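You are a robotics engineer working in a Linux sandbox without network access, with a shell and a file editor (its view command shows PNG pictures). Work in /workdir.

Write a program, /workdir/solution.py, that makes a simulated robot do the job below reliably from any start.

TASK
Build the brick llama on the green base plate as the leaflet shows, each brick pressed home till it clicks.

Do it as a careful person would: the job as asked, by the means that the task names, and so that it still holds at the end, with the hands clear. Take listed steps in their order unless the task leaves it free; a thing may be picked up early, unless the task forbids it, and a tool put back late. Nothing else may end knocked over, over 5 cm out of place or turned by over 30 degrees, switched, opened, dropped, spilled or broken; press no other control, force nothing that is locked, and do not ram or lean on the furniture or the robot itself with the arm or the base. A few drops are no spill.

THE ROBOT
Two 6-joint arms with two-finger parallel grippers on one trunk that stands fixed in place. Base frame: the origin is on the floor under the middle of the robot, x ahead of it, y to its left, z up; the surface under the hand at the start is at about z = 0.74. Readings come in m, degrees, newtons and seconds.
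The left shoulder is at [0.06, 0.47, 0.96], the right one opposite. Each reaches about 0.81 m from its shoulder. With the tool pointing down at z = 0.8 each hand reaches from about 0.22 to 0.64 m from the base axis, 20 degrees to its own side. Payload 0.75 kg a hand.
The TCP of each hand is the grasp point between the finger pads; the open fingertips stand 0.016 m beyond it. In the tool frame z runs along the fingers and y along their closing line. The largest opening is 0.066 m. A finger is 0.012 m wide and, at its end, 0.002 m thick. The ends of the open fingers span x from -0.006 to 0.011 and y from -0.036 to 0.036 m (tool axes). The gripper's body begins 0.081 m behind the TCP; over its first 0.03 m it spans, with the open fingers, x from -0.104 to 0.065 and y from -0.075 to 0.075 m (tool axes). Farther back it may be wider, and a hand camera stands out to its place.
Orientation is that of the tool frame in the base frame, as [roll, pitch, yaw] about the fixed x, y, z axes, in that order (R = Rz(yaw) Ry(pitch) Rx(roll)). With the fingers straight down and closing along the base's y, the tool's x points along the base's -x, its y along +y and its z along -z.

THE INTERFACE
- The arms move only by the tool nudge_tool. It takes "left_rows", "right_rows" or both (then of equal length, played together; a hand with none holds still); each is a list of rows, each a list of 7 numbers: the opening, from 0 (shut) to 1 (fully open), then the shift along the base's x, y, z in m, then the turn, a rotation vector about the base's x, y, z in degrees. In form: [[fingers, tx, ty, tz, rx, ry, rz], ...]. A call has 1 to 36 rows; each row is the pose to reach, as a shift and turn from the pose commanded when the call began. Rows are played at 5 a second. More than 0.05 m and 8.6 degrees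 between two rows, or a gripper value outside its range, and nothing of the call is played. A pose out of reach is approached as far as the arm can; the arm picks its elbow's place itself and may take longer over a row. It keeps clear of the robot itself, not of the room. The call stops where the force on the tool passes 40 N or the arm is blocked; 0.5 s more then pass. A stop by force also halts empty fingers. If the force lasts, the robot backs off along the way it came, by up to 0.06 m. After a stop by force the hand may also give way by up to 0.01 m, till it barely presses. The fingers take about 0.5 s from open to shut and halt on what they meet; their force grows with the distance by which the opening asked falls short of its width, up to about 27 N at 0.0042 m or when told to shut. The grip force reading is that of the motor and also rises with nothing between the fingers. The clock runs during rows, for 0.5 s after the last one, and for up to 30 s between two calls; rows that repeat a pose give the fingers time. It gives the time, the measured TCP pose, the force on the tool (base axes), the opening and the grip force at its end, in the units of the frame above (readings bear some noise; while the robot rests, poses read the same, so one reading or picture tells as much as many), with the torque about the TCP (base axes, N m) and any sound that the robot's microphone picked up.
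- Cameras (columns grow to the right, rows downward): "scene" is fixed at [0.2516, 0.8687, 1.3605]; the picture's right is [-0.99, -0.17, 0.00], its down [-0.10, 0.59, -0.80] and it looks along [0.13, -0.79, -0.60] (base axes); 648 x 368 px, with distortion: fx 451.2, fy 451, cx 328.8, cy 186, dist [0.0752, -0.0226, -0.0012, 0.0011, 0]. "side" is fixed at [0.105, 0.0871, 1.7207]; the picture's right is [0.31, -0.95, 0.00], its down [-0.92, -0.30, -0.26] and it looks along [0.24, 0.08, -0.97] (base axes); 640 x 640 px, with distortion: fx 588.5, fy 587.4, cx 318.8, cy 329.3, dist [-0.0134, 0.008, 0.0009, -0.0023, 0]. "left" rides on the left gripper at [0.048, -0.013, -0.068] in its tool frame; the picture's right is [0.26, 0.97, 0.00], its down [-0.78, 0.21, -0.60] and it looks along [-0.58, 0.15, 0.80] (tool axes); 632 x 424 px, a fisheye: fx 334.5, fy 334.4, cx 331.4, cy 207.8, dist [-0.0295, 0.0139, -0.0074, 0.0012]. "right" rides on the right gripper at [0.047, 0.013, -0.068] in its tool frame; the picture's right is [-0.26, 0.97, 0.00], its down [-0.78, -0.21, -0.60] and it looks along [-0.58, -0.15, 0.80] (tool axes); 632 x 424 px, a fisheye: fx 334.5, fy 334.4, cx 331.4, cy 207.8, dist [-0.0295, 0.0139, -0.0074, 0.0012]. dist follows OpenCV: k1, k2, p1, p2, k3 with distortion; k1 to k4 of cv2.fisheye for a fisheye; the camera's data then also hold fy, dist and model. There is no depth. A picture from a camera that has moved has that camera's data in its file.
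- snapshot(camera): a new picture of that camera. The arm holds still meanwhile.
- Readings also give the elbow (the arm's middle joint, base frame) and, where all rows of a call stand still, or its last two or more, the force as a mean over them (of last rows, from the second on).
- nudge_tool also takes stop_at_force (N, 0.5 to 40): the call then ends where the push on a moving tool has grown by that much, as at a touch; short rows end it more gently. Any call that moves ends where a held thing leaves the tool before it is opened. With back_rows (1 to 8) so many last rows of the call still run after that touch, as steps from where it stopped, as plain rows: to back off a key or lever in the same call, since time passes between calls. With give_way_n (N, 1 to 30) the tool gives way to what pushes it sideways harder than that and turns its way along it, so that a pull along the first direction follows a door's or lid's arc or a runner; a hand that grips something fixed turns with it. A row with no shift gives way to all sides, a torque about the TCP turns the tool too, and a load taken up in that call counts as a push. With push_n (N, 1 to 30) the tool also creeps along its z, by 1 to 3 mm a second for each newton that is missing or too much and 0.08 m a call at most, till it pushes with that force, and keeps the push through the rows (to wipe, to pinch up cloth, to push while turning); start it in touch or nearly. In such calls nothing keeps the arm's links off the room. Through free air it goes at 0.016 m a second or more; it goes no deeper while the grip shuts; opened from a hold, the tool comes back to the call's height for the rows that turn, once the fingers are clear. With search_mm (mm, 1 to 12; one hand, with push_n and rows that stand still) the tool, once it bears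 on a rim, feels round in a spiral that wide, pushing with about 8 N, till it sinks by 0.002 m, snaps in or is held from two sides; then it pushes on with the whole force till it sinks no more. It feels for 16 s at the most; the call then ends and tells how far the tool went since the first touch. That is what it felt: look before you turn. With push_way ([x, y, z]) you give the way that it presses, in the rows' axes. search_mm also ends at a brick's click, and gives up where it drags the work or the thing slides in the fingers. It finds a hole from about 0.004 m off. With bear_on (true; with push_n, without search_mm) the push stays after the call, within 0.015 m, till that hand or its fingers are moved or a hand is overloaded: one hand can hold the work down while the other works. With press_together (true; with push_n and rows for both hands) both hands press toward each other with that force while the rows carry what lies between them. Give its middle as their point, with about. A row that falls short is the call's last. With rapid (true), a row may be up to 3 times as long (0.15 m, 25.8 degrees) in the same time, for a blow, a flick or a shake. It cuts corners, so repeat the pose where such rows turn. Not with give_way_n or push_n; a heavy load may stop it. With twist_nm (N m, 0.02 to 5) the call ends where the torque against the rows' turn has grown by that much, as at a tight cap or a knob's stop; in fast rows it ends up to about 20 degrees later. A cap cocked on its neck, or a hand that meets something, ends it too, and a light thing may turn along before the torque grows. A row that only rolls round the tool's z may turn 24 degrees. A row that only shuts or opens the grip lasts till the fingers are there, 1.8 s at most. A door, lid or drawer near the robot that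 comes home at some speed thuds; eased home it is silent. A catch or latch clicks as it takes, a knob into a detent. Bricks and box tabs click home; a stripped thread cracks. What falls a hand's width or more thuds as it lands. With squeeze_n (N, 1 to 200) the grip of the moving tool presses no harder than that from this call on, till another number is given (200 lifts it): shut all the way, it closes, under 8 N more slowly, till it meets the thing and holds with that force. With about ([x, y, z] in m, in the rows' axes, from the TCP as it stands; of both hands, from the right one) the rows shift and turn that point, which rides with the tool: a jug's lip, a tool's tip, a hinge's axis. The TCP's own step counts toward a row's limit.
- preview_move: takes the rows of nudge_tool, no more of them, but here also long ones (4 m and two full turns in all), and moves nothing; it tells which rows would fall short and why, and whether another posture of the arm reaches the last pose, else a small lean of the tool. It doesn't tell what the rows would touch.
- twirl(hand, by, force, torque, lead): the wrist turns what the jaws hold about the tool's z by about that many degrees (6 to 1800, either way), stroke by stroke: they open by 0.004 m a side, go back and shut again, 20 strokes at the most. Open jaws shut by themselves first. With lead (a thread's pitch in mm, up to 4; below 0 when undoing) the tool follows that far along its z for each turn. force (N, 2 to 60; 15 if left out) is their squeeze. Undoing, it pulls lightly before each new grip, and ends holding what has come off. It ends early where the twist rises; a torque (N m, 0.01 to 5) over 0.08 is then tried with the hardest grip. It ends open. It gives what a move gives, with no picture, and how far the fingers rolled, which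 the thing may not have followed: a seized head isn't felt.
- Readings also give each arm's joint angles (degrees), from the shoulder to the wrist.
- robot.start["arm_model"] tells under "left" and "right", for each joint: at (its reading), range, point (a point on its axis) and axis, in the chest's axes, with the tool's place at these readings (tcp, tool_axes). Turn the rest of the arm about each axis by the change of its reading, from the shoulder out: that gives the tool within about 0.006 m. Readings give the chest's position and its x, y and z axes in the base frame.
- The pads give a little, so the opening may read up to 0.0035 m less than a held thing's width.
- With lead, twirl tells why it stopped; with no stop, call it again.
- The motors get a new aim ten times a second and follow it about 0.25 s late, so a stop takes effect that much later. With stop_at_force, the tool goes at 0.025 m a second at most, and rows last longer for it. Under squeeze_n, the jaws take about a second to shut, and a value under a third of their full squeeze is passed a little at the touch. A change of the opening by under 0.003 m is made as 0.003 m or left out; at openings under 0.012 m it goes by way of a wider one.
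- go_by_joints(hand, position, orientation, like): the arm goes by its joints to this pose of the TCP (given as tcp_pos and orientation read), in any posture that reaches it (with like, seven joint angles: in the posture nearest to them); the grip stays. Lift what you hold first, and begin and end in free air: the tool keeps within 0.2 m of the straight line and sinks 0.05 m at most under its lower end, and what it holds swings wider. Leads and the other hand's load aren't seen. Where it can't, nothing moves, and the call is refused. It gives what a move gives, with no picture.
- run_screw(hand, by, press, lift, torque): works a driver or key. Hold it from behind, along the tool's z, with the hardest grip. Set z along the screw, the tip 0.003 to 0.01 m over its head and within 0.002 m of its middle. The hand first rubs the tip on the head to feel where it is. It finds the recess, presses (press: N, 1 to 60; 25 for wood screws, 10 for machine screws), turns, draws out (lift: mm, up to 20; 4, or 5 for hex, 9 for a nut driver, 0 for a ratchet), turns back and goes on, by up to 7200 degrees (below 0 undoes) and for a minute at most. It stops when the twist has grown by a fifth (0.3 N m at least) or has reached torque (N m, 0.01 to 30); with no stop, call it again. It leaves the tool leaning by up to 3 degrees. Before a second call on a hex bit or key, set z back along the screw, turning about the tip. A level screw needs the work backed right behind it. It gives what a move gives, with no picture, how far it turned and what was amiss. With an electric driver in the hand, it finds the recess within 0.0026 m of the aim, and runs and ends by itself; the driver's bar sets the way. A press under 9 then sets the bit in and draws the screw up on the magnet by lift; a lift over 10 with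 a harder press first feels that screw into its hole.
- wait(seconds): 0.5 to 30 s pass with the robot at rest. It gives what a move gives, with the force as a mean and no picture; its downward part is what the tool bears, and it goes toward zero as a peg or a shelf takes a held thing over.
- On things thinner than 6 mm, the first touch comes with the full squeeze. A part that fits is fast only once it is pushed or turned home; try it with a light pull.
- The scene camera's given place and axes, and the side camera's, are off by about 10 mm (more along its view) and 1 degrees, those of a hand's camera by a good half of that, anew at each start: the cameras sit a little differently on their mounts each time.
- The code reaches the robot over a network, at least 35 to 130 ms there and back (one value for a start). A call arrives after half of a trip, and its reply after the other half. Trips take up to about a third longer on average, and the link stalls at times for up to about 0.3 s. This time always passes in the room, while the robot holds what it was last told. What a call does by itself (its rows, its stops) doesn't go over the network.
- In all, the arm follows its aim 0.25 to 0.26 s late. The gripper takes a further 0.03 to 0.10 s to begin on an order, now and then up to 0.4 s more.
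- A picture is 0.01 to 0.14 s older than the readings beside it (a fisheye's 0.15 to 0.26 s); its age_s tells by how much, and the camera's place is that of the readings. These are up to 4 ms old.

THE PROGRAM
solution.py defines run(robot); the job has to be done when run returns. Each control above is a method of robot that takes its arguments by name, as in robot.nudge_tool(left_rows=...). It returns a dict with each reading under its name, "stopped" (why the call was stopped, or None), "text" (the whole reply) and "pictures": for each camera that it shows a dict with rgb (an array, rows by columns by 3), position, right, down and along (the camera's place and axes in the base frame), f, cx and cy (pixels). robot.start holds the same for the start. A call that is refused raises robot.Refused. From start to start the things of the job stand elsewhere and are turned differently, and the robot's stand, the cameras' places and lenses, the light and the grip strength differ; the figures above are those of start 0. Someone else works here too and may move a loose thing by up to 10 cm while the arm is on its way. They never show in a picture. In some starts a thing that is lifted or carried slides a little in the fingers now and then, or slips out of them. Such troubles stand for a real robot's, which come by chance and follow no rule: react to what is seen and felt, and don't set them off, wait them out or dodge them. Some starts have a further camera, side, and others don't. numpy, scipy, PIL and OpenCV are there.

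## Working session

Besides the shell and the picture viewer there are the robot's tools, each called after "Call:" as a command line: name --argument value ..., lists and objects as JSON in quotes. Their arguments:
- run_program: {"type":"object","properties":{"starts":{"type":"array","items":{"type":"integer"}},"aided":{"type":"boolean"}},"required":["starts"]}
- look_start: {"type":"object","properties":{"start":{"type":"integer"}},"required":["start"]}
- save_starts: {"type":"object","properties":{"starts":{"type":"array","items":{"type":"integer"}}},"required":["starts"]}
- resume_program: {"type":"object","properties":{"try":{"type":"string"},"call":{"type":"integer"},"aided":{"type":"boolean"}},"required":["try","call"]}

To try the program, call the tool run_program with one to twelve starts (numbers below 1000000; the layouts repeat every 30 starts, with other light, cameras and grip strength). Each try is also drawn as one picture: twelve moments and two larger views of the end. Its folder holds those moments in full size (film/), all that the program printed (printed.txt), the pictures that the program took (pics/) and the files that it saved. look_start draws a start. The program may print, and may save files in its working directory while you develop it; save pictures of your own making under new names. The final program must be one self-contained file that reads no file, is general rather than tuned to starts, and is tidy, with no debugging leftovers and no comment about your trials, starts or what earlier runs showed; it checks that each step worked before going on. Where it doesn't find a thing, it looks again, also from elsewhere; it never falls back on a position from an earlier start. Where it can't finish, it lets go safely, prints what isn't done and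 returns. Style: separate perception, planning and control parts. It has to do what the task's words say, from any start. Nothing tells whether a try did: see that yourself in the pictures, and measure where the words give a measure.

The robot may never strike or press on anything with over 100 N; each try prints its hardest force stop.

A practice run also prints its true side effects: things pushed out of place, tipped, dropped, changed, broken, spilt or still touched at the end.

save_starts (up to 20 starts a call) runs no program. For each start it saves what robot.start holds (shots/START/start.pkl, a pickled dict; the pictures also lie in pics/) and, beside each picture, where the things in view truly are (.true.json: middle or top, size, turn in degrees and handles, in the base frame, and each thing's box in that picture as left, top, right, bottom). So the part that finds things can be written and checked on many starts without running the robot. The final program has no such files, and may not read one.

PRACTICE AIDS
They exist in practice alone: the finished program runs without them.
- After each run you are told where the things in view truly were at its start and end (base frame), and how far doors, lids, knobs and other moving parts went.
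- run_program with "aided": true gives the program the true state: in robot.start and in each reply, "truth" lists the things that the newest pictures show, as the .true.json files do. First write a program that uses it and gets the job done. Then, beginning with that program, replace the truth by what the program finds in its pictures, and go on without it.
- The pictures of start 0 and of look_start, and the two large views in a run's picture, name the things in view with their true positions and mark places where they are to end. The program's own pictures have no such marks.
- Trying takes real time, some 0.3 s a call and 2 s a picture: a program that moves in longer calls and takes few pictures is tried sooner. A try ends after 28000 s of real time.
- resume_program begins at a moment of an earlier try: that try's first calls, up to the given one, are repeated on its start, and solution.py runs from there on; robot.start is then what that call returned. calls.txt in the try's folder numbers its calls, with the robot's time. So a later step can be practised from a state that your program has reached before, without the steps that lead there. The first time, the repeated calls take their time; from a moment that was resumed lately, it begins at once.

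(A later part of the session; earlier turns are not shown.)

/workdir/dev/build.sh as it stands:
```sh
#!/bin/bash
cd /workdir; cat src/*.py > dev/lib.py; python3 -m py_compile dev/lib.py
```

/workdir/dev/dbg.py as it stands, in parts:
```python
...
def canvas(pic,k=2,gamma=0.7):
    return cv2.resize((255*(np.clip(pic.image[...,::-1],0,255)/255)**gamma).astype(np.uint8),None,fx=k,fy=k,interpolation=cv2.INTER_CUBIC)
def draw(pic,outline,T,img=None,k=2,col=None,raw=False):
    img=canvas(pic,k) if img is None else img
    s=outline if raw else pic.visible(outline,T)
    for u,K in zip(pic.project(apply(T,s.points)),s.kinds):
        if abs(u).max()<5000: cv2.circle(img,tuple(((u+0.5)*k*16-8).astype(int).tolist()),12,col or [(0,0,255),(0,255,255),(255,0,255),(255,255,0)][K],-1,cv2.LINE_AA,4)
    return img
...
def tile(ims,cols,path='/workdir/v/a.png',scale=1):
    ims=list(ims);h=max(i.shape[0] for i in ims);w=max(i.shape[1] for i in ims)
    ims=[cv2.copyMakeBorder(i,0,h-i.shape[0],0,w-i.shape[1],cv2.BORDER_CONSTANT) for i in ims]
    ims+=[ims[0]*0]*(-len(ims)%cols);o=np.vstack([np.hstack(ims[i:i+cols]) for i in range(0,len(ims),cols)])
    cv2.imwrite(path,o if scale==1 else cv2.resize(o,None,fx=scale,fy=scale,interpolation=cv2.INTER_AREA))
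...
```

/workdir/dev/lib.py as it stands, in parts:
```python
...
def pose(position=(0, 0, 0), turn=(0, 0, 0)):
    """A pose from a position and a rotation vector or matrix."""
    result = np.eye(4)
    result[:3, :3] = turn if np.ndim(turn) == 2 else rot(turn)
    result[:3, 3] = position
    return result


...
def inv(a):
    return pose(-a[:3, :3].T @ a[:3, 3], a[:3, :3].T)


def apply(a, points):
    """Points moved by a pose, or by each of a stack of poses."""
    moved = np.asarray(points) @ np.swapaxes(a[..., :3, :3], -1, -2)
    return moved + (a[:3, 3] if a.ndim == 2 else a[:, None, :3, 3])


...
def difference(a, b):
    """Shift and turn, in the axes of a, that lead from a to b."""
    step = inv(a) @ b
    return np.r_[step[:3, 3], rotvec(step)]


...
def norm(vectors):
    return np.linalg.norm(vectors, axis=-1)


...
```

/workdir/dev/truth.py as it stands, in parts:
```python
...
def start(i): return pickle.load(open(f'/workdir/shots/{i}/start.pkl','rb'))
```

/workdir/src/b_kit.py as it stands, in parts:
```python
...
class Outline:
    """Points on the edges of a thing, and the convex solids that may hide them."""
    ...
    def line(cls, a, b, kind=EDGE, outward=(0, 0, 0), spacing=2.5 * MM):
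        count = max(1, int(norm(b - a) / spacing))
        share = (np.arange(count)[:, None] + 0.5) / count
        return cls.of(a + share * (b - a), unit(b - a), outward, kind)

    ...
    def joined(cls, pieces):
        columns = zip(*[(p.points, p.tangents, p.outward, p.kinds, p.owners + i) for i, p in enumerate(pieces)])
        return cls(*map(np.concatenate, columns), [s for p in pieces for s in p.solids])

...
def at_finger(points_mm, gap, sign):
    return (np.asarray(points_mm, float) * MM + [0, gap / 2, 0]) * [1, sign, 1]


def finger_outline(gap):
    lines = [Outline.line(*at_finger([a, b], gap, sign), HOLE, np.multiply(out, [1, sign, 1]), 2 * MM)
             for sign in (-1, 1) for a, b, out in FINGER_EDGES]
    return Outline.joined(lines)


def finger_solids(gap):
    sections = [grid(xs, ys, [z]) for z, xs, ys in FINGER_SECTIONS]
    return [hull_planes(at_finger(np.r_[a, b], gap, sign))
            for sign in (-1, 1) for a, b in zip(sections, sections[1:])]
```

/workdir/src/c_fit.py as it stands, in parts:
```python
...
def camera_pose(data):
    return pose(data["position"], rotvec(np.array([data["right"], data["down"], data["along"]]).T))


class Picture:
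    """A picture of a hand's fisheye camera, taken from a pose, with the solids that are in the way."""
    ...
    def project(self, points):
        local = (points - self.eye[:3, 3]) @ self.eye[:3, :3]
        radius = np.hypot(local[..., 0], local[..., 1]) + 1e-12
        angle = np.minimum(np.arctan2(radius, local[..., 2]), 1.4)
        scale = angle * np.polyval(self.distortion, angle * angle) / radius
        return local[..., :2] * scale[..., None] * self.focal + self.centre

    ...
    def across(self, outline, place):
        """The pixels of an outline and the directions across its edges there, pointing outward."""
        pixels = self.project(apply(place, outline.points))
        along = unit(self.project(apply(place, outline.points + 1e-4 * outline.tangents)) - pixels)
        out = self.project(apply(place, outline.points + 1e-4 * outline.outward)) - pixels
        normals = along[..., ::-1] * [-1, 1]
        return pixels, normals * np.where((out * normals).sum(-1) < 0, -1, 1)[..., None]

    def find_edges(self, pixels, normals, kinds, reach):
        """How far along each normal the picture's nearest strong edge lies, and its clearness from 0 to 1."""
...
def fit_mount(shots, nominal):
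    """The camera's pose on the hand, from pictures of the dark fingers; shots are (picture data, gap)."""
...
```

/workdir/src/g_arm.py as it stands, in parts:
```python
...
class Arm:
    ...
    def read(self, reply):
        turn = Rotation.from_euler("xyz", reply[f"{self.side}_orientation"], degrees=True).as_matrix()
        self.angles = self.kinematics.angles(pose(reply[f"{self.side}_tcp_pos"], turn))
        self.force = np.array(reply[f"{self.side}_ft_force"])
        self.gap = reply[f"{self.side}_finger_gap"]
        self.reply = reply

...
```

Call:
run_program --starts '[0,2,5,8,13,19,10,24]' --aided true

```text
start 0: the program crashed; ended at 28 s after 26 calls; force stops 0; side effects: none; picture: runs/009_start0/film.png
truly, at the start (base frame, m): green base plate middle [0.509, 0.143, 0.751], turned 171.0 degrees; brown two-by-two brick middle [0.399, 0.068, 0.758], turned -172.0 degrees; brown two-by-two brick middle [0.36, 0.121, 0.758], turned 7.0 degrees; white two-by-two brick middle [0.282, -0.053, 0.758], turned 20.0 degrees; white two-by-two brick middle [0.461, -0.059, 0.758], turned -169.0 degrees; white two-by-six brick middle [0.484, 0.274, 0.758], turned 88.0 degrees; white two-by-two sloped brick middle [0.341, 0.238, 0.758], turned -89.0 degrees; red two-by-two brick middle [0.568, 0.225, 0.758], turned -22.0 degrees; white two-by-three brick middle [0.566, -0.081, 0.758], turned 69.0 degrees; yellow round brick middle [0.287, 0.06, 0.758], turned -114.0 degrees; pink two-by-two brick middle [0.331, 0.294, 0.758], turned 152.0 degrees; white two-by-two brick middle [0.431, 0.406, 0.756], turned 171.0 degrees; beige two-by-three brick middle [0.567, 0.008, 0.758], turned 119.0 degrees; white two-by-two sloped brick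 middle [0.273, 0.419, 0.752], turned 176.0 degrees; brown one-by-two brick middle [0.413, 0.325, 0.758], turned -163.0 degrees; folded teal t-shirt middle [0.455, -0.24, 0.771], turned -89.0 degrees
truly, at the end (base frame, m): green base plate middle [0.509, 0.143, 0.751], turned 171.0 degrees; brown two-by-two brick middle [0.399, 0.068, 0.758], turned -172.0 degrees; brown two-by-two brick middle [0.36, 0.121, 0.758], turned 7.0 degrees; white two-by-two brick middle [0.282, -0.053, 0.758], turned 20.0 degrees; white two-by-two brick middle [0.461, -0.059, 0.758], turned -169.0 degrees; white two-by-six brick middle [0.484, 0.274, 0.758], turned 88.0 degrees; white two-by-two sloped brick middle [0.341, 0.238, 0.758], turned -89.0 degrees; red two-by-two brick middle [0.568, 0.225, 0.758], turned -22.0 degrees; white two-by-three brick middle [0.566, -0.081, 0.758], turned 69.0 degrees; yellow round brick middle [0.287, 0.06, 0.758], turned -114.0 degrees; pink two-by-two brick middle [0.331, 0.294, 0.758], turned 152.0 degrees; white two-by-two brick middle [0.431, 0.406, 0.756], turned 171.0 degrees; beige two-by-three brick middle [0.567, 0.008, 0.758], turned 119.0 degrees; white two-by-two sloped brick middle [0.273, 0.419, 0.752], turned 176.0 degrees; brown one-by-two brick middle [0.413, 0.325, 0.758], turned -163.0 degrees; blue play board middle [0.565, 0.15, 0.743], turned -90.0 degrees
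Traceback (most recent call last):
  File "solution.py", line 15, in run
    A.follow(A.line(T,0.04),rest=2);A.tag='survey';A.snapshot()
             ~~~~~~^^^^^^^^
  File "/workdir/dev/lib.py", line 592, in line
    step = difference(here, goal)
  File "/workdir/dev/lib.py", line 64, in difference
    step = inv(a) @ b
           ~~~~~~~^~~
ValueError: matmul: Input operand 1 does not have enough dimensions (has 0, gufunc core with signature (n?,k),(k,m?)->(n?,m?) requires 1)

start 2: the program crashed; ended at 29 s after 26 calls; force stops 0; side effects: none; picture: runs/009_start2/film.png
truly, at the start (base frame, m): green base plate middle [0.513, -0.009, 0.751], turned -122.0 degrees; brown two-by-two brick middle [0.302, -0.001, 0.758], turned 100.0 degrees; brown two-by-two brick middle [0.322, -0.076, 0.758], turned -147.0 degrees; white two-by-two brick middle [0.353, 0.022, 0.758], turned 7.0 degrees; white two-by-two brick middle [0.386, -0.117, 0.758], turned 88.0 degrees; white two-by-six brick middle [0.478, 0.224, 0.758], turned 163.0 degrees; white two-by-two sloped brick middle [0.48, 0.118, 0.758], turned 160.0 degrees; red two-by-two brick middle [0.292, 0.126, 0.758], turned -71.0 degrees; white two-by-three brick middle [0.482, -0.155, 0.758], turned 16.0 degrees; yellow round brick middle [0.409, 0.088, 0.758], turned 8.0 degrees; pink two-by-two brick middle [0.349, 0.232, 0.758], turned 94.0 degrees; white two-by-two brick middle [0.587, 0.116, 0.758], turned 133.0 degrees; beige two-by-three brick middle [0.383, -0.056, 0.758], turned -74.0 degrees; white two-by-two sloped brick middle [0.407, 0.04, 0.758], turned -174.0 degrees; brown one-by-two brick middle [0.284, 0.269, 0.752], turned 156.0 degrees; folded teal t-shirt middle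 [0.455, -0.39, 0.771], turned -89.0 degrees
truly, at the end (base frame, m): green base plate middle [0.513, -0.009, 0.751], turned -122.0 degrees; brown two-by-two brick middle [0.302, -0.001, 0.758], turned 100.0 degrees; brown two-by-two brick middle [0.322, -0.076, 0.758], turned -147.0 degrees; white two-by-two brick middle [0.353, 0.022, 0.758], turned 7.0 degrees; white two-by-two brick middle [0.386, -0.117, 0.758], turned 88.0 degrees; white two-by-six brick middle [0.478, 0.224, 0.758], turned 163.0 degrees; white two-by-two sloped brick middle [0.48, 0.118, 0.758], turned 160.0 degrees; red two-by-two brick middle [0.292, 0.126, 0.758], turned -71.0 degrees; white two-by-three brick middle [0.482, -0.155, 0.758], turned 16.0 degrees; yellow round brick middle [0.409, 0.088, 0.758], turned 8.0 degrees; pink two-by-two brick middle [0.349, 0.232, 0.758], turned 94.0 degrees; white two-by-two brick middle [0.587, 0.116, 0.758], turned 133.0 degrees; beige two-by-three brick middle [0.383, -0.056, 0.758], turned -74.0 degrees; white two-by-two sloped brick middle [0.407, 0.04, 0.758], turned -174.0 degrees; brown one-by-two brick middle [0.284, 0.269, 0.752], turned 156.0 degrees; blue play board middle [0.565, 0.0, 0.743], turned -90.0 degrees
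Traceback (most recent call last):
  File "solution.py", line 15, in run
    A.follow(A.line(T,0.04),rest=2);A.tag='survey';A.snapshot()
             ~~~~~~^^^^^^^^
  File "/workdir/dev/lib.py", line 592, in line
    step = difference(here, goal)
  File "/workdir/dev/lib.py", line 64, in difference
    step = inv(a) @ b
           ~~~~~~~^~~
ValueError: matmul: Input operand 1 does not have enough dimensions (has 0, gufunc core with signature (n?,k),(k,m?)->(n?,m?) requires 1)

start 5: the program crashed; ended at 28 s after 26 calls; force stops 0; side effects: none; picture: runs/009_start5/film.png
truly, at the start (base frame, m): green base plate middle [0.418, 0.088, 0.751], turned 180.0 degrees; brown two-by-two brick middle [0.568, 0.161, 0.758], turned 61.0 degrees; brown two-by-two brick middle [0.467, 0.205, 0.758], turned 67.0 degrees; white two-by-two brick middle [0.5, 0.016, 0.758], turned 109.0 degrees; white two-by-two brick middle [0.403, 0.166, 0.758], turned -135.0 degrees; white two-by-six brick middle [0.554, 0.342, 0.758], turned 88.0 degrees; white two-by-two sloped brick middle [0.644, 0.114, 0.758], turned -174.0 degrees; red two-by-two brick middle [0.355, 0.42, 0.755], turned 38.0 degrees; white two-by-three brick middle [0.423, -0.052, 0.758], turned -58.0 degrees; yellow round brick middle [0.326, 0.158, 0.758], turned -135.0 degrees; pink two-by-two brick middle [0.426, 0.408, 0.756], turned 31.0 degrees; white two-by-two brick middle [0.612, 0.339, 0.758], turned -132.0 degrees; beige two-by-three brick middle [0.348, -0.119, 0.755], turned -61.0 degrees; white two-by-two sloped brick middle [0.371, 0.245, 0.758], turned -153.0 degrees; brown one-by-two brick middle [0.32, 0.295, 0.758], turned -116.0 degrees; tennis ball middle [0.487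, 0.537, 0.778], turned 88.0 degrees
truly, at the end (base frame, m): green base plate middle [0.418, 0.088, 0.751], turned 180.0 degrees; brown two-by-two brick middle [0.568, 0.161, 0.758], turned 61.0 degrees; brown two-by-two brick middle [0.467, 0.205, 0.758], turned 67.0 degrees; white two-by-two brick middle [0.5, 0.016, 0.758], turned 109.0 degrees; white two-by-two brick middle [0.403, 0.166, 0.758], turned -135.0 degrees; white two-by-six brick middle [0.554, 0.342, 0.758], turned 88.0 degrees; white two-by-two sloped brick middle [0.644, 0.114, 0.758], turned -174.0 degrees; red two-by-two brick middle [0.355, 0.42, 0.755], turned 38.0 degrees; white two-by-three brick middle [0.423, -0.052, 0.758], turned -58.0 degrees; yellow round brick middle [0.326, 0.158, 0.758], turned -135.0 degrees; pink two-by-two brick middle [0.426, 0.408, 0.756], turned 31.0 degrees; white two-by-two brick middle [0.612, 0.339, 0.758], turned -132.0 degrees; beige two-by-three brick middle [0.348, -0.119, 0.755], turned -61.0 degrees; white two-by-two sloped brick middle [0.371, 0.245, 0.758], turned -153.0 degrees; brown one-by-two brick middle [0.32, 0.295, 0.758], turned -116.0 degrees; blue play board middle [0.615, 0.15, 0.743], turned -90.0 degrees
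Traceback (most recent call last):
  File "solution.py", line 15, in run
    A.follow(A.line(T,0.04),rest=2);A.tag='survey';A.snapshot()
             ~~~~~~^^^^^^^^
  File "/workdir/dev/lib.py", line 592, in line
    step = difference(here, goal)
  File "/workdir/dev/lib.py", line 64, in difference
    step = inv(a) @ b
           ~~~~~~~^~~
ValueError: matmul: Input operand 1 does not have enough dimensions (has 0, gufunc core with signature (n?,k),(k,m?)->(n?,m?) requires 1)

start 8: the program crashed; ended at 30 s after 26 calls; force stops 0; side effects: none; picture: runs/009_start8/film.png
truly, at the start (base frame, m): green base plate middle [0.519, 0.193, 0.751], turned -78.0 degrees; brown two-by-two brick middle [0.509, 0.033, 0.758], turned 1.0 degrees; brown two-by-two brick middle [0.445, -0.087, 0.758], turned -117.0 degrees; white two-by-two brick middle [0.583, 0.026, 0.758], turned 1.0 degrees; white two-by-two brick middle [0.346, -0.069, 0.758], turned 61.0 degrees; white two-by-six brick middle [0.32, 0.104, 0.758], turned -157.0 degrees; white two-by-two sloped brick middle [0.414, 0.15, 0.758], turned -28.0 degrees; red two-by-two brick middle [0.486, 0.404, 0.757], turned -145.0 degrees; white two-by-three brick middle [0.424, 0.074, 0.758], turned -131.0 degrees; yellow round brick middle [0.415, 0.294, 0.758], turned -137.0 degrees; pink two-by-two brick middle [0.602, 0.211, 0.758], turned 147.0 degrees; white two-by-two brick middle [0.495, 0.315, 0.758], turned -164.0 degrees; beige two-by-three brick middle [0.354, 0.231, 0.758], turned 15.0 degrees; white two-by-two sloped brick middle [0.596, 0.147, 0.758], turned 85.0 degrees; brown one-by-two brick middle [0.323, 0.419, 0.752], turned 23.0 degrees; blue play board middle [0.565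, 0.15, 0.743], turned -90.0 degrees
truly, at the end (base frame, m): green base plate middle [0.519, 0.193, 0.751], turned -78.0 degrees; brown two-by-two brick middle [0.509, 0.033, 0.758], turned 1.0 degrees; brown two-by-two brick middle [0.445, -0.087, 0.758], turned -117.0 degrees; white two-by-two brick middle [0.583, 0.026, 0.758], turned 1.0 degrees; white two-by-two brick middle [0.346, -0.069, 0.758], turned 61.0 degrees; white two-by-six brick middle [0.32, 0.104, 0.758], turned -157.0 degrees; white two-by-two sloped brick middle [0.414, 0.15, 0.758], turned -28.0 degrees; red two-by-two brick middle [0.486, 0.404, 0.757], turned -145.0 degrees; white two-by-three brick middle [0.424, 0.074, 0.758], turned -131.0 degrees; yellow round brick middle [0.415, 0.294, 0.758], turned -137.0 degrees; pink two-by-two brick middle [0.602, 0.211, 0.758], turned 147.0 degrees; white two-by-two brick middle [0.495, 0.315, 0.758], turned -164.0 degrees; beige two-by-three brick middle [0.354, 0.231, 0.758], turned 15.0 degrees; white two-by-two sloped brick middle [0.596, 0.147, 0.758], turned 85.0 degrees; brown one-by-two brick middle [0.323, 0.419, 0.752], turned 23.0 degrees; blue play board middle [0.565, 0.15, 0.743], turned -90.0 degrees
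Traceback (most recent call last):
  File "solution.py", line 15, in run
    A.follow(A.line(T,0.04),rest=2);A.tag='survey';A.snapshot()
             ~~~~~~^^^^^^^^
  File "/workdir/dev/lib.py", line 592, in line
    step = difference(here, goal)
  File "/workdir/dev/lib.py", line 64, in difference
    step = inv(a) @ b
           ~~~~~~~^~~
ValueError: matmul: Input operand 1 does not have enough dimensions (has 0, gufunc core with signature (n?,k),(k,m?)->(n?,m?) requires 1)

start 13: the program crashed; ended at 29 s after 26 calls; force stops 0; side effects: none; picture: runs/009_start13/film.png
truly, at the start (base frame, m): green base plate middle [0.361, 0.072, 0.751], turned -28.0 degrees; brown two-by-two brick middle [0.308, -0.067, 0.758], turned -55.0 degrees; brown two-by-two brick middle [0.381, -0.062, 0.758], turned 32.0 degrees; white two-by-two brick middle [0.506, -0.016, 0.758], turned -36.0 degrees; white two-by-two brick middle [0.283, -0.199, 0.758], turned -157.0 degrees; white two-by-six brick middle [0.531, 0.279, 0.758], turned 39.0 degrees; white two-by-two sloped brick middle [0.339, 0.31, 0.755], turned -90.0 degrees; red two-by-two brick middle [0.482, 0.1, 0.758], turned -122.0 degrees; white two-by-three brick middle [0.458, -0.137, 0.758], turned -68.0 degrees; yellow round brick middle [0.563, -0.152, 0.758], turned -111.0 degrees; pink two-by-two brick middle [0.369, 0.258, 0.758], turned 83.0 degrees; white two-by-two brick middle [0.398, -0.115, 0.758], turned -3.0 degrees; beige two-by-three brick middle [0.546, 0.079, 0.758], turned -95.0 degrees; white two-by-two sloped brick middle [0.559, 0.198, 0.758], turned -39.0 degrees; brown one-by-two brick middle [0.287, 0.318, 0.748], turned 148.0 degrees; tennis ball middle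 [0.465, 0.427, 0.778], turned 124.0 degrees
truly, at the end (base frame, m): green base plate middle [0.361, 0.072, 0.751], turned -28.0 degrees; brown two-by-two brick middle [0.308, -0.067, 0.758], turned -55.0 degrees; brown two-by-two brick middle [0.381, -0.062, 0.758], turned 32.0 degrees; white two-by-two brick middle [0.506, -0.016, 0.758], turned -36.0 degrees; white two-by-two brick middle [0.283, -0.199, 0.758], turned -157.0 degrees; white two-by-six brick middle [0.531, 0.279, 0.758], turned 39.0 degrees; white two-by-two sloped brick middle [0.339, 0.31, 0.755], turned -90.0 degrees; red two-by-two brick middle [0.482, 0.1, 0.758], turned -122.0 degrees; white two-by-three brick middle [0.458, -0.137, 0.758], turned -68.0 degrees; yellow round brick middle [0.563, -0.152, 0.758], turned -111.0 degrees; pink two-by-two brick middle [0.369, 0.258, 0.758], turned 83.0 degrees; white two-by-two brick middle [0.398, -0.115, 0.758], turned -3.0 degrees; beige two-by-three brick middle [0.546, 0.079, 0.758], turned -95.0 degrees; white two-by-two sloped brick middle [0.559, 0.198, 0.758], turned -39.0 degrees; brown one-by-two brick middle [0.287, 0.318, 0.748], turned 148.0 degrees; blue play board middle [0.565, 0.05, 0.743], turned -90.0 degrees
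Traceback (most recent call last):
  File "solution.py", line 15, in run
    A.follow(A.line(T,0.04),rest=2);A.tag='survey';A.snapshot()
             ~~~~~~^^^^^^^^
  File "/workdir/dev/lib.py", line 592, in line
    step = difference(here, goal)
  File "/workdir/dev/lib.py", line 64, in difference
    step = inv(a) @ b
           ~~~~~~~^~~
ValueError: matmul: Input operand 1 does not have enough dimensions (has 0, gufunc core with signature (n?,k),(k,m?)->(n?,m?) requires 1)

start 19: the program crashed; ended at 30 s after 26 calls; force stops 0; side effects: none; picture: runs/009_start19/film.png
truly, at the start (base frame, m): green base plate middle [0.398, 0.148, 0.751], turned 179.0 degrees; brown two-by-two brick middle [0.456, -0.031, 0.758], turned -23.0 degrees; brown two-by-two brick middle [0.346, -0.005, 0.758], turned -38.0 degrees; white two-by-two brick middle [0.395, 0.058, 0.758], turned 71.0 degrees; white two-by-two brick middle [0.436, 0.246, 0.758], turned 35.0 degrees; white two-by-six brick middle [0.575, 0.319, 0.758], turned -106.0 degrees; white two-by-two sloped brick middle [0.54, 0.149, 0.758], turned 13.0 degrees; red two-by-two brick middle [0.487, 0.43, 0.758], turned -141.0 degrees; white two-by-three brick middle [0.578, 0.012, 0.758], turned 161.0 degrees; yellow round brick middle [0.343, 0.218, 0.758], turned 167.0 degrees; pink two-by-two brick middle [0.564, 0.45, 0.758], turned -11.0 degrees; white two-by-two brick middle [0.322, 0.306, 0.758], turned -144.0 degrees; beige two-by-three brick middle [0.568, 0.229, 0.758], turned 141.0 degrees; white two-by-two sloped brick middle [0.286, 0.373, 0.758], turned 128.0 degrees; brown one-by-two brick middle [0.396, 0.469, 0.752], turned 154.0 degrees; folded teal t-shirt middle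 [0.455, -0.19, 0.771], turned -89.0 degrees
truly, at the end (base frame, m): green base plate middle [0.398, 0.148, 0.751], turned 179.0 degrees; brown two-by-two brick middle [0.456, -0.031, 0.758], turned -23.0 degrees; brown two-by-two brick middle [0.346, -0.005, 0.758], turned -38.0 degrees; white two-by-two brick middle [0.395, 0.058, 0.758], turned 71.0 degrees; white two-by-two brick middle [0.436, 0.246, 0.758], turned 35.0 degrees; white two-by-six brick middle [0.575, 0.319, 0.758], turned -106.0 degrees; white two-by-two sloped brick middle [0.54, 0.149, 0.758], turned 13.0 degrees; red two-by-two brick middle [0.487, 0.43, 0.758], turned -141.0 degrees; white two-by-three brick middle [0.578, 0.012, 0.758], turned 161.0 degrees; yellow round brick middle [0.343, 0.218, 0.758], turned 167.0 degrees; pink two-by-two brick middle [0.564, 0.45, 0.758], turned -11.0 degrees; white two-by-two brick middle [0.322, 0.306, 0.758], turned -144.0 degrees; beige two-by-three brick middle [0.568, 0.229, 0.758], turned 141.0 degrees; white two-by-two sloped brick middle [0.286, 0.373, 0.758], turned 128.0 degrees; brown one-by-two brick middle [0.396, 0.469, 0.752], turned 154.0 degrees; folded teal t-shirt middle [0.455, -0.19, 0.771], turned -89.0 degrees
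Traceback (most recent call last):
  File "solution.py", line 15, in run
    A.follow(A.line(T,0.04),rest=2);A.tag='survey';A.snapshot()
             ~~~~~~^^^^^^^^
  File "/workdir/dev/lib.py", line 592, in line
    step = difference(here, goal)
  File "/workdir/dev/lib.py", line 64, in difference
    step = inv(a) @ b
           ~~~~~~~^~~
ValueError: matmul: Input operand 1 does not have enough dimensions (has 0, gufunc core with signature (n?,k),(k,m?)->(n?,m?) requires 1)

start 10: the program crashed; ended at 28 s after 26 calls; force stops 0; side effects: none; picture: runs/009_start10/film.png
truly, at the start (base frame, m): green base plate middle [0.428, 0.106, 0.751], turned 56.0 degrees; brown two-by-two brick middle [0.429, -0.025, 0.758], turned 92.0 degrees; brown two-by-two brick middle [0.339, -0.131, 0.758], turned 40.0 degrees; white two-by-two brick middle [0.562, -0.059, 0.758], turned -144.0 degrees; white two-by-two brick middle [0.619, -0.023, 0.758], turned -132.0 degrees; white two-by-six brick middle [0.358, 0.36, 0.757], turned -88.0 degrees; white two-by-two sloped brick middle [0.595, 0.202, 0.758], turned -81.0 degrees; red two-by-two brick middle [0.58, 0.147, 0.758], turned 132.0 degrees; white two-by-three brick middle [0.449, -0.125, 0.758], turned 125.0 degrees; yellow round brick middle [0.567, -0.138, 0.758], turned 140.0 degrees; pink two-by-two brick middle [0.48, 0.263, 0.758], turned -4.0 degrees; white two-by-two brick middle [0.37, 0.238, 0.758], turned -91.0 degrees; beige two-by-three brick middle [0.559, 0.075, 0.758], turned 143.0 degrees; white two-by-two sloped brick middle [0.622, 0.31, 0.758], turned -116.0 degrees; brown one-by-two brick middle [0.327, 0.2, 0.758], turned 110.0 degrees; blue play board middle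 [0.615, 0.1, 0.743], turned -90.0 degrees
truly, at the end (base frame, m): green base plate middle [0.428, 0.106, 0.751], turned 56.0 degrees; brown two-by-two brick middle [0.429, -0.025, 0.758], turned 92.0 degrees; brown two-by-two brick middle [0.339, -0.131, 0.758], turned 40.0 degrees; white two-by-two brick middle [0.562, -0.059, 0.758], turned -144.0 degrees; white two-by-two brick middle [0.619, -0.023, 0.758], turned -132.0 degrees; white two-by-six brick middle [0.358, 0.36, 0.757], turned -88.0 degrees; white two-by-two sloped brick middle [0.595, 0.202, 0.758], turned -81.0 degrees; red two-by-two brick middle [0.58, 0.147, 0.758], turned 132.0 degrees; white two-by-three brick middle [0.449, -0.125, 0.758], turned 125.0 degrees; yellow round brick middle [0.567, -0.138, 0.758], turned 140.0 degrees; pink two-by-two brick middle [0.48, 0.263, 0.758], turned -4.0 degrees; white two-by-two brick middle [0.37, 0.238, 0.758], turned -91.0 degrees; beige two-by-three brick middle [0.559, 0.075, 0.758], turned 143.0 degrees; white two-by-two sloped brick middle [0.622, 0.31, 0.758], turned -116.0 degrees; brown one-by-two brick middle [0.327, 0.2, 0.758], turned 110.0 degrees; blue play board middle [0.615, 0.1, 0.743], turned -90.0 degrees
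Traceback (most recent call last):
  File "solution.py", line 15, in run
    A.follow(A.line(T,0.04),rest=2);A.tag='survey';A.snapshot()
             ~~~~~~^^^^^^^^
  File "/workdir/dev/lib.py", line 592, in line
    step = difference(here, goal)
  File "/workdir/dev/lib.py", line 64, in difference
    step = inv(a) @ b
           ~~~~~~~^~~
ValueError: matmul: Input operand 1 does not have enough dimensions (has 0, gufunc core with signature (n?,k),(k,m?)->(n?,m?) requires 1)

start 24: the program crashed; ended at 29 s after 26 calls; force stops 0; side effects: none; picture: runs/009_start24/film.png
truly, at the start (base frame, m): green base plate middle [0.512, 0.189, 0.751], turned -98.0 degrees; brown two-by-two brick middle [0.615, 0.29, 0.758], turned -116.0 degrees; brown two-by-two brick middle [0.5, -0.062, 0.758], turned -88.0 degrees; white two-by-two brick middle [0.65, 0.224, 0.758], turned -103.0 degrees; white two-by-two brick middle [0.329, -0.039, 0.758], turned 128.0 degrees; white two-by-six brick middle [0.637, 0.371, 0.758], turned -26.0 degrees; white two-by-two sloped brick middle [0.347, 0.12, 0.758], turned 91.0 degrees; red two-by-two brick middle [0.643, 0.164, 0.758], turned -60.0 degrees; white two-by-three brick middle [0.63, -0.005, 0.758], turned 11.0 degrees; yellow round brick middle [0.429, 0.027, 0.758], turned 1.0 degrees; pink two-by-two brick middle [0.624, 0.102, 0.758], turned 58.0 degrees; white two-by-two brick middle [0.428, 0.201, 0.758], turned -4.0 degrees; beige two-by-three brick middle [0.367, 0.238, 0.758], turned -16.0 degrees; white two-by-two sloped brick middle [0.393, 0.315, 0.758], turned 76.0 degrees; brown one-by-two brick middle [0.329, 0.359, 0.758], turned 122.0 degrees; tennis ball middle [0.564, 0.525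, 0.778], turned 106.0 degrees
truly, at the end (base frame, m): green base plate middle [0.512, 0.189, 0.751], turned -98.0 degrees; brown two-by-two brick middle [0.615, 0.29, 0.758], turned -116.0 degrees; brown two-by-two brick middle [0.5, -0.062, 0.758], turned -88.0 degrees; white two-by-two brick middle [0.65, 0.224, 0.758], turned -103.0 degrees; white two-by-two brick middle [0.329, -0.039, 0.758], turned 128.0 degrees; white two-by-six brick middle [0.637, 0.371, 0.758], turned -26.0 degrees; white two-by-two sloped brick middle [0.347, 0.12, 0.758], turned 91.0 degrees; red two-by-two brick middle [0.643, 0.164, 0.758], turned -60.0 degrees; white two-by-three brick middle [0.63, -0.005, 0.758], turned 11.0 degrees; yellow round brick middle [0.429, 0.027, 0.758], turned 1.0 degrees; pink two-by-two brick middle [0.624, 0.102, 0.758], turned 58.0 degrees; white two-by-two brick middle [0.428, 0.201, 0.758], turned -4.0 degrees; beige two-by-three brick middle [0.367, 0.238, 0.758], turned -16.0 degrees; white two-by-two sloped brick middle [0.393, 0.315, 0.758], turned 76.0 degrees; brown one-by-two brick middle [0.329, 0.359, 0.758], turned 122.0 degrees; folded teal t-shirt middle [0.505, -0.239, 0.771], turned -89.0 degrees
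Traceback (most recent call last):
  File "solution.py", line 15, in run
    A.follow(A.line(T,0.04),rest=2);A.tag='survey';A.snapshot()
             ~~~~~~^^^^^^^^
  File "/workdir/dev/lib.py", line 592, in line
    step = difference(here, goal)
  File "/workdir/dev/lib.py", line 64, in difference
    step = inv(a) @ b
           ~~~~~~~^~~
ValueError: matmul: Input operand 1 does not have enough dimensions (has 0, gufunc core with signature (n?,k),(k,m?)->(n?,m?) requires 1)
```

```bash
cd /workdir; ls runs/009_start0/pics | tr '\n' ' '; cat runs/009_start0/pics/00[1-4]*.json | head -c 900
```

```text
000_left.json 000_left.png 000_right.json 000_right.png 000_scene.json 000_scene.png 000_side.json 000_side.png 003_left.json 003_left.png 006_left.json 006_left.png 008_left.json 008_left.png 011_left.json 011_left.png 013_left.json 013_left.png 015_left.json 015_left.png 018_left.json 018_left.png 020_left.json 020_left.png 024_right.json 024_right.png 026_right.json 026_right.png 028_right.json 028_right.png 031_right.json 031_right.png {"position": [0.3269, 0.1405, 0.9755], "right": [-0.2458, 0.9645, 0.0967], "down": [0.9339, 0.209, 0.2901], "along": [0.2596, 0.1616, -0.9521], "f": 334.5, "cx": 331.4, "cy": 207.8, "fy": 334.4, "dist": [-0.0295, 0.0139, -0.0074, 0.0012], "model": "fisheye", "age_s": 0.236}
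```

```bash
cd /workdir/dev; cat > data.py <<'EOF'
from dbg import *; from truth import *
def loadpic(path):
    d=json.load(open(path+'.json'));d['rgb']=cv2.imread(path+'.png')[...,::-1].copy();return d
def nominal(i,side):
    s=start(i);T=pose(s[side+'_tcp_pos'],Rotation.from_euler('xyz',s[side+'_orientation'],degrees=True).as_matrix());return inv(T)@camera_pose(s['pictures'][side])
STARTS=[0,2,5,8,13,19,10,24]
FING={'left':('003','006','008'),'right':('024','026','028')}
SURV={'left':('003','011','013','015','018','020'),'right':('024','031')}
def raw(i,side,n): return loadpic(f'/workdir/runs/009_start{i}/pics/{n}_{side}')
def survey(i):
    out=[]
    for side in FING:
        nom=nominal(i,side);m,q=fit_mount([(raw(i,side,n),g) for n,g in zip(FING[side],(0.0659,0.0394,0.0162))],nom)
        for n in SURV[side]:
            d=raw(i,side,n);T=camera_pose(d)@inv(nom);out.append(Picture(d,T@m,[b@inv(T) for b in finger_solids(0.0659)]))
    return out
EOF
cat > t4.py <<'EOF'
from data import *; import lib
L=pickle.load(open('/workdir/runs/007_start0/log.pkl','rb'));F=[(e['pic'],e['gap']) for e in L if e['kind']=='pic' and e['tag']=='fingers'];print([g for d,g in F])
sets=[(F[:4],nominal(0,'left'))]+[([(raw(i,s,n),g) for n,g in zip(FING[s],(0.0659,0.0394,0.0162))],nominal(i,s)) for i in STARTS for s in FING]
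for shots,nom in sets[:5]:
    print(' | '.join('%s q%.2f'%(((m@inv(nom))[:3,3]*1e3).round(1),q) for m,q in[fit_mount([s],nom) for s in shots]))
ims=[]
for d,g in F[:4]:
    m,q=fit_mount([(d,g)],sets[0][1]);p=Picture(d,m);ims.append(draw(p,finger_outline(g),np.eye(4),canvas(p,2,0.45),raw=True)[150:750,150:1150])
tile(ims,2,scale=0.8)
EOF
python3 t4.py
```

```text
[0.0659, 0.048, 0.032, 0.016, 0.0]Traceback (most recent call last):
  File "/workdir/dev/t4.py", line 3, in <module>
    sets=[(F[:4],nominal(0,'left'))]+[([(raw(i,s,n),g) for n,g in zip(FING[s],(0.0659,0.0394,0.0162))],nominal(i,s)) for i in STARTS for s in FING]
                                         ~~~^^^^^^^
  File "/workdir/dev/data.py", line 9, in raw
    def raw(i,side,n): return loadpic(f'/workdir/runs/009_start{i}/pics/{n}_{side}')
                              ~~~~~~~^^^^^^^^^^^^^^^^^^^^^^^^^^^^^^^^^^^^^^^^^^^^^^^
  File "/workdir/dev/data.py", line 3, in loadpic
    d=json.load(open(path+'.json'));d['rgb']=cv2.imread(path+'.png')[...,::-1].copy();return d
                ~~~~^^^^^^^^^^^^^^
FileNotFoundError: [Errno 2] No such file or directory: '/workdir/runs/009_start8/pics/003_left.json'
```

View /workdir/v/a.png

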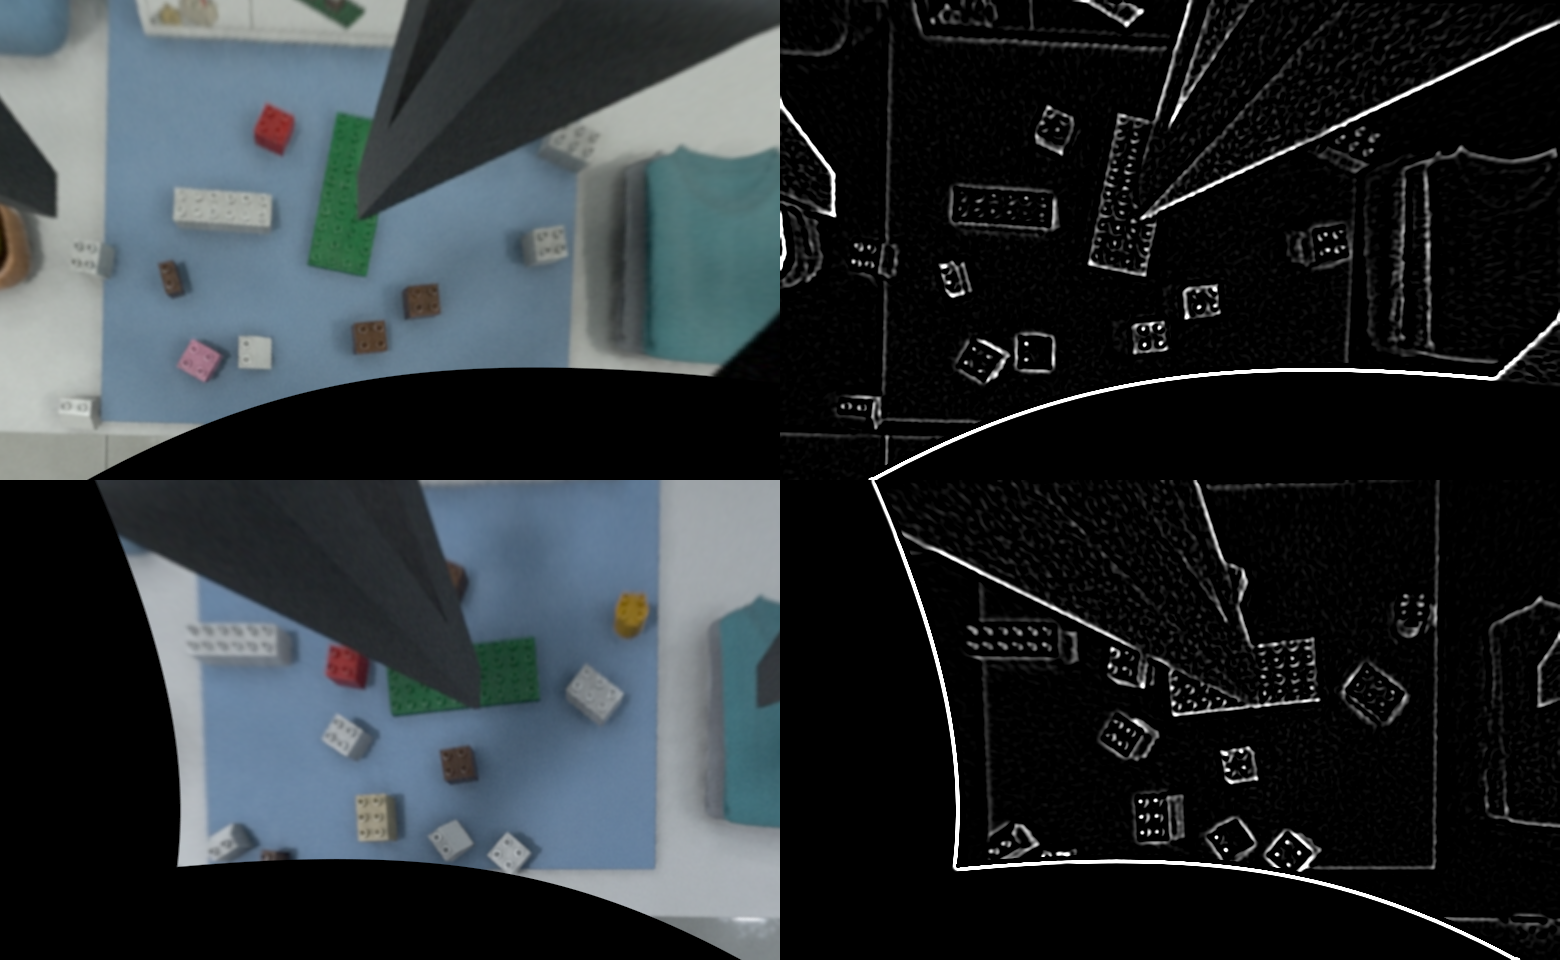

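```bash
cd /workdir/dev; python3 - <<'EOF'
s=open('data.py').read()
s=s.replace("FING={'left':('003','006','008'),'right':('024','026','028')}","FING={'left':(0,1,2),'right':(0,1,2)}")
s=s.replace("SURV={'left':('003','011','013','015','018','020'),'right':('024','031')}","SURV={'left':(0,3,4,5,6,7),'right':(0,3)}")
s=s.replace("loadpic(f'/workdir/runs/009_start{i}/pics/{n}_{side}')","loadpic(sorted(glob.glob(f'/workdir/runs/009_start{i}/pics/*_{side}.png'))[n+1][:-4])")
open('data.py','w').write(s)
EOF
python3 t4.py
```

```text
[0.0659, 0.048, 0.032, 0.016, 0.0]
[ 2.3 -4.5 -0.8] q0.82 | [ 2.3 -4.4 -0.7] q0.78 | [ 0.9 -3.3  2.9] q0.77 | [ 0.6 -3.5  3.2] q0.67
[ 2.4 -4.5 -1.1] q0.77 | [ 0.1 -2.6  4.9] q0.74 | [-1.4 -2.8  7.5] q0.62
[ 0.3 -2.  -3.6] q0.72 | [-0.5 -2.2 -1.6] q0.86 | [-2.9 -2.8  3.7] q0.83
[-1.2 -2.3 -4.1] q0.77 | [-2.  -1.9 -2.2] q0.91 | [-4.5 -1.   3.9] q0.78
[-1.9 -1.  -5.7] q0.84 | [-2.7 -1.2 -3.7] q0.83 | [-4.6 -1.8  1.4] q0.83
```

```bash
cd /workdir/dev; grep -h -A8 finger_gap /workdir/runs/009_start0/calls.txt | head -3; cat > t4.py <<'EOF'
from data import *; import lib
L=pickle.load(open('/workdir/runs/007_start0/log.pkl','rb'));F=[(e['pic'],e['gap']) for e in L if e['kind']=='pic' and e['tag']=='fingers']
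sets=[(F[:4],nominal(0,'left'))]+[([(raw(i,s,n),g) for n,g in zip(FING[s],(0.0659,0.040,0.016))],nominal(i,s)) for i in STARTS for s in FING]
def setm(x):
    lib.FINGER_EDGES[:]=[((x[0],x[1],16),(x[2],x[3],16),(0,-1,0)),((x[2],x[3],16),(x[4],x[5],-20),(-1,-1,0)),((x[6],x[7],16),(x[8],x[9],-20),(1,1,1))]
def outl(x,gap):
    setm(x);return Outline.joined([Outline.line(*at_finger([a,b],gap,sg),HOLE,np.multiply(o,[1,sg,1]),norm(np.subtract(a,b))*MM/(n+0.5)) for sg in(-1,1) for (a,b,o),n in zip(lib.FINGER_EDGES,(4,16,16))])
x=np.array([10,-.25,.4,-.2,-12.2,3.2,10,1.2,17.1,16.6]);setm(x)
# per-picture fits give correspondences
obs=[];sh=[]
for k,(shots,nom) in enumerate(sets):
    for d,g in shots:
        m,q=fit_mount([(d,g)],nom);p=Picture(d,nom);T=nom@inv(m);o=outl(x,g);u,n=p.across(o,T);off,w=p.find_edges(u,n,o.kinds,3);obs.append((k,p,g,n,(u*n).sum(1)+off,np.sqrt(w)))
    sh.append(difference(np.eye(4),T))
sh=np.array(sh)
def res(v):
    x=v[:10];sh=v[10:].reshape(-1,6)*1e-3;O={g:outl(x,g) for g in set(o[2] for o in obs)}
    r=[w*((p.project(apply(pose(sh[k,:3],sh[k,3:]),O[g].points))*n).sum(1)-goal) for k,p,g,n,goal,w in obs]
    return np.r_[np.concatenate(r),(sh[:,3:]/0.02).ravel(),sh[:,0]/0.02]
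s=least_squares(res,np.r_[x,sh.ravel()*1e3],loss='soft_l1',f_scale=0.5,max_nfev=12);x=s.x[:10];sh=s.x[10:].reshape(-1,6)
print(x,'\nmean',sh.mean(0),'sd',sh.std(0),'res',np.median(abs(s.fun)));print(sh[:5]);setm(x)
for shots,nom in sets[:5]:
    print(' | '.join('%s q%.2f'%(((m@inv(nom))[:3,3]*1e3).round(1),q) for m,q in[fit_mount([s],nom) for s in shots]))
R=[]
for i in range(30):
    st=start(i)
    for side in FING:
        nom=nominal(i,side);m,q=fit_mount([(st['pictures'][side],0.0659)],nom);R.append(m[:3,3]-nom[:3,3])
print(np.mean(R,0)*1e3,np.std(R,0)*1e3)
ims=[]
for d,g in F[:4]:
    m,q=fit_mount([(d,g)],sets[0][1]);p=Picture(d,m);ims.append(draw(p,finger_outline(g),np.eye(4),canvas(p,2,0.45),raw=True)[150:750,150:1150])
tile(ims,2,scale=0.7)
EOF
time python3 t4.py
```

```text
[  9.68  -1.84  -4.6    0.69 -18.87   4.9    8.21   5.19  15.34  20.56] 
mean [ 1.66  1.31 -5.92  0.49 -4.24 -1.47] sd [4.24 3.22 3.59 4.66 4.03 3.6 ] res 0.5728570634072664
[[-1.14  5.06 -5.2  -0.93 -6.18  0.03]
 [ 0.21  4.71 -8.56 -3.52 -4.8   1.56]
 [ 2.19  1.77 -5.94 -1.28  5.16 -1.61]
 [ 4.07  2.34 -5.87 -4.6  -5.9   4.9 ]
 [ 4.47  0.79 -3.48 -2.24 -1.09 -4.22]]
[-0.1 -4.8  8.2] q0.75 | [ 0.1 -4.7  8. ] q0.68 | [-0.4 -4.   9.7] q0.72 | [ 2.9 -6.1  1.8] q0.60
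[-0.1 -4.9  8.1] q0.76 | [-1.1 -3.4 11.2] q0.67 | [ 0.4 -5.3  6.9] q0.56
[-2.  -1.8  5.3] q0.67 | [-1.6 -1.7  4.5] q0.74 | [-3.2 -2.1  8.1] q0.66
[-3.6 -2.5  4.6] q0.72 | [-3.3 -2.6  3.8] q0.82 | [-5.5 -1.6  9.5] q0.74
[-4.3 -0.7  3.1] q0.76 | [-4.  -0.6  2.3] q0.75 | [-6.2 -1.4  8.2] q0.69
[-2.15 -0.01  6.08] [4.58 3.43 5.01]
real	0m17.093s
user	0m17.366s
sys	0m1.067s
```

View /workdir/v/a.png

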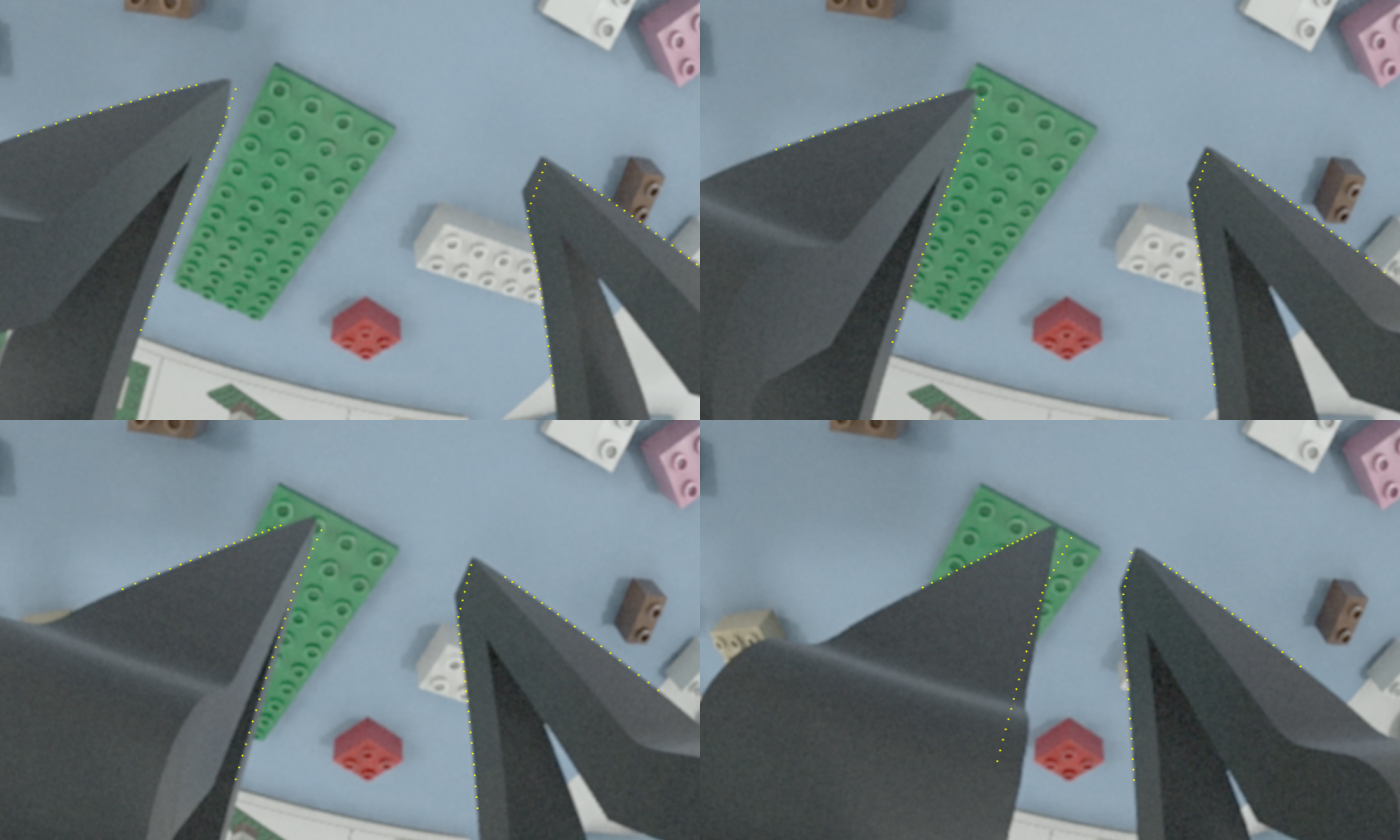

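```bash
cd /workdir/dev; python3 - <<'EOF'
s=open('t4.py').read()
a=s.index('# per-picture');b=s.index('def res')
s=s[:a]+'''obs=[];sh=[]
for k,(shots,nom) in enumerate(sets):
    m,q=fit_mount(shots[:1],nom);T=nom@inv(m);sh.append(difference(np.eye(4),T))
    for d,g in shots:
        p=Picture(d,nom);o=outl(x,g);u,n=p.across(o,T);off,w=p.find_edges(u,n,o.kinds,6)
        near=np.sign(o.points[:,1])==np.sign(m[1,3]);w=np.where(near&(o.owners%3<2)&(g/2<abs(m[1,3])+0.006),0,w);obs.append((k,p,g,n,(u*n).sum(1)+off,np.sqrt(w)))
sh=np.array(sh)
'''+s[b:]
s=s.replace("fit_mount([s],nom) for s in shots]","fit_mount([s],nom) for s in shots[:2]]")
open('t4.py','w').write(s)
EOF
time python3 t4.py
```

```text
[  8.38   0.39  -0.27   0.28 -13.64   4.     9.5    2.49  16.49  18.51] 
mean [-0.91  1.26  0.21 -0.98 -1.45 -1.31] sd [4.29 3.09 3.52 6.21 6.01 8.62] res 0.22429910607890835
[[ -2.55   4.68  -2.23   4.84  -1.02   1.59]
 [ -2.47   4.84  -2.08   4.44  -0.92   4.21]
 [ -0.49   1.73   0.84  -7.86  14.73  -0.63]
 [  1.01   2.54   1.64  -3.8   -2.72   0.15]
 [  1.89   0.61   2.91 -14.21   1.39 -11.45]]
[ 2.4 -4.8  2.2] q0.88 | [ 2.7 -4.8  1.7] q0.83
[ 2.5 -4.8  2. ] q0.82 | [ 2.9 -4.9  1.3] q0.74
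[ 0.4 -1.9 -0.8] q0.77 | [ 0.8 -1.7 -1.5] q0.86
[-1.1 -2.5 -1.4] q0.83 | [-0.8 -2.6 -2.2] q0.93
[-1.9 -0.8 -2.9] q0.91 | [-1.5 -0.6 -3.9] q0.85
[ 0.44 -0.04  0.07] [4.69 3.42 5.22]
real	0m12.228s
user	0m12.714s
sys	0m0.745s
```

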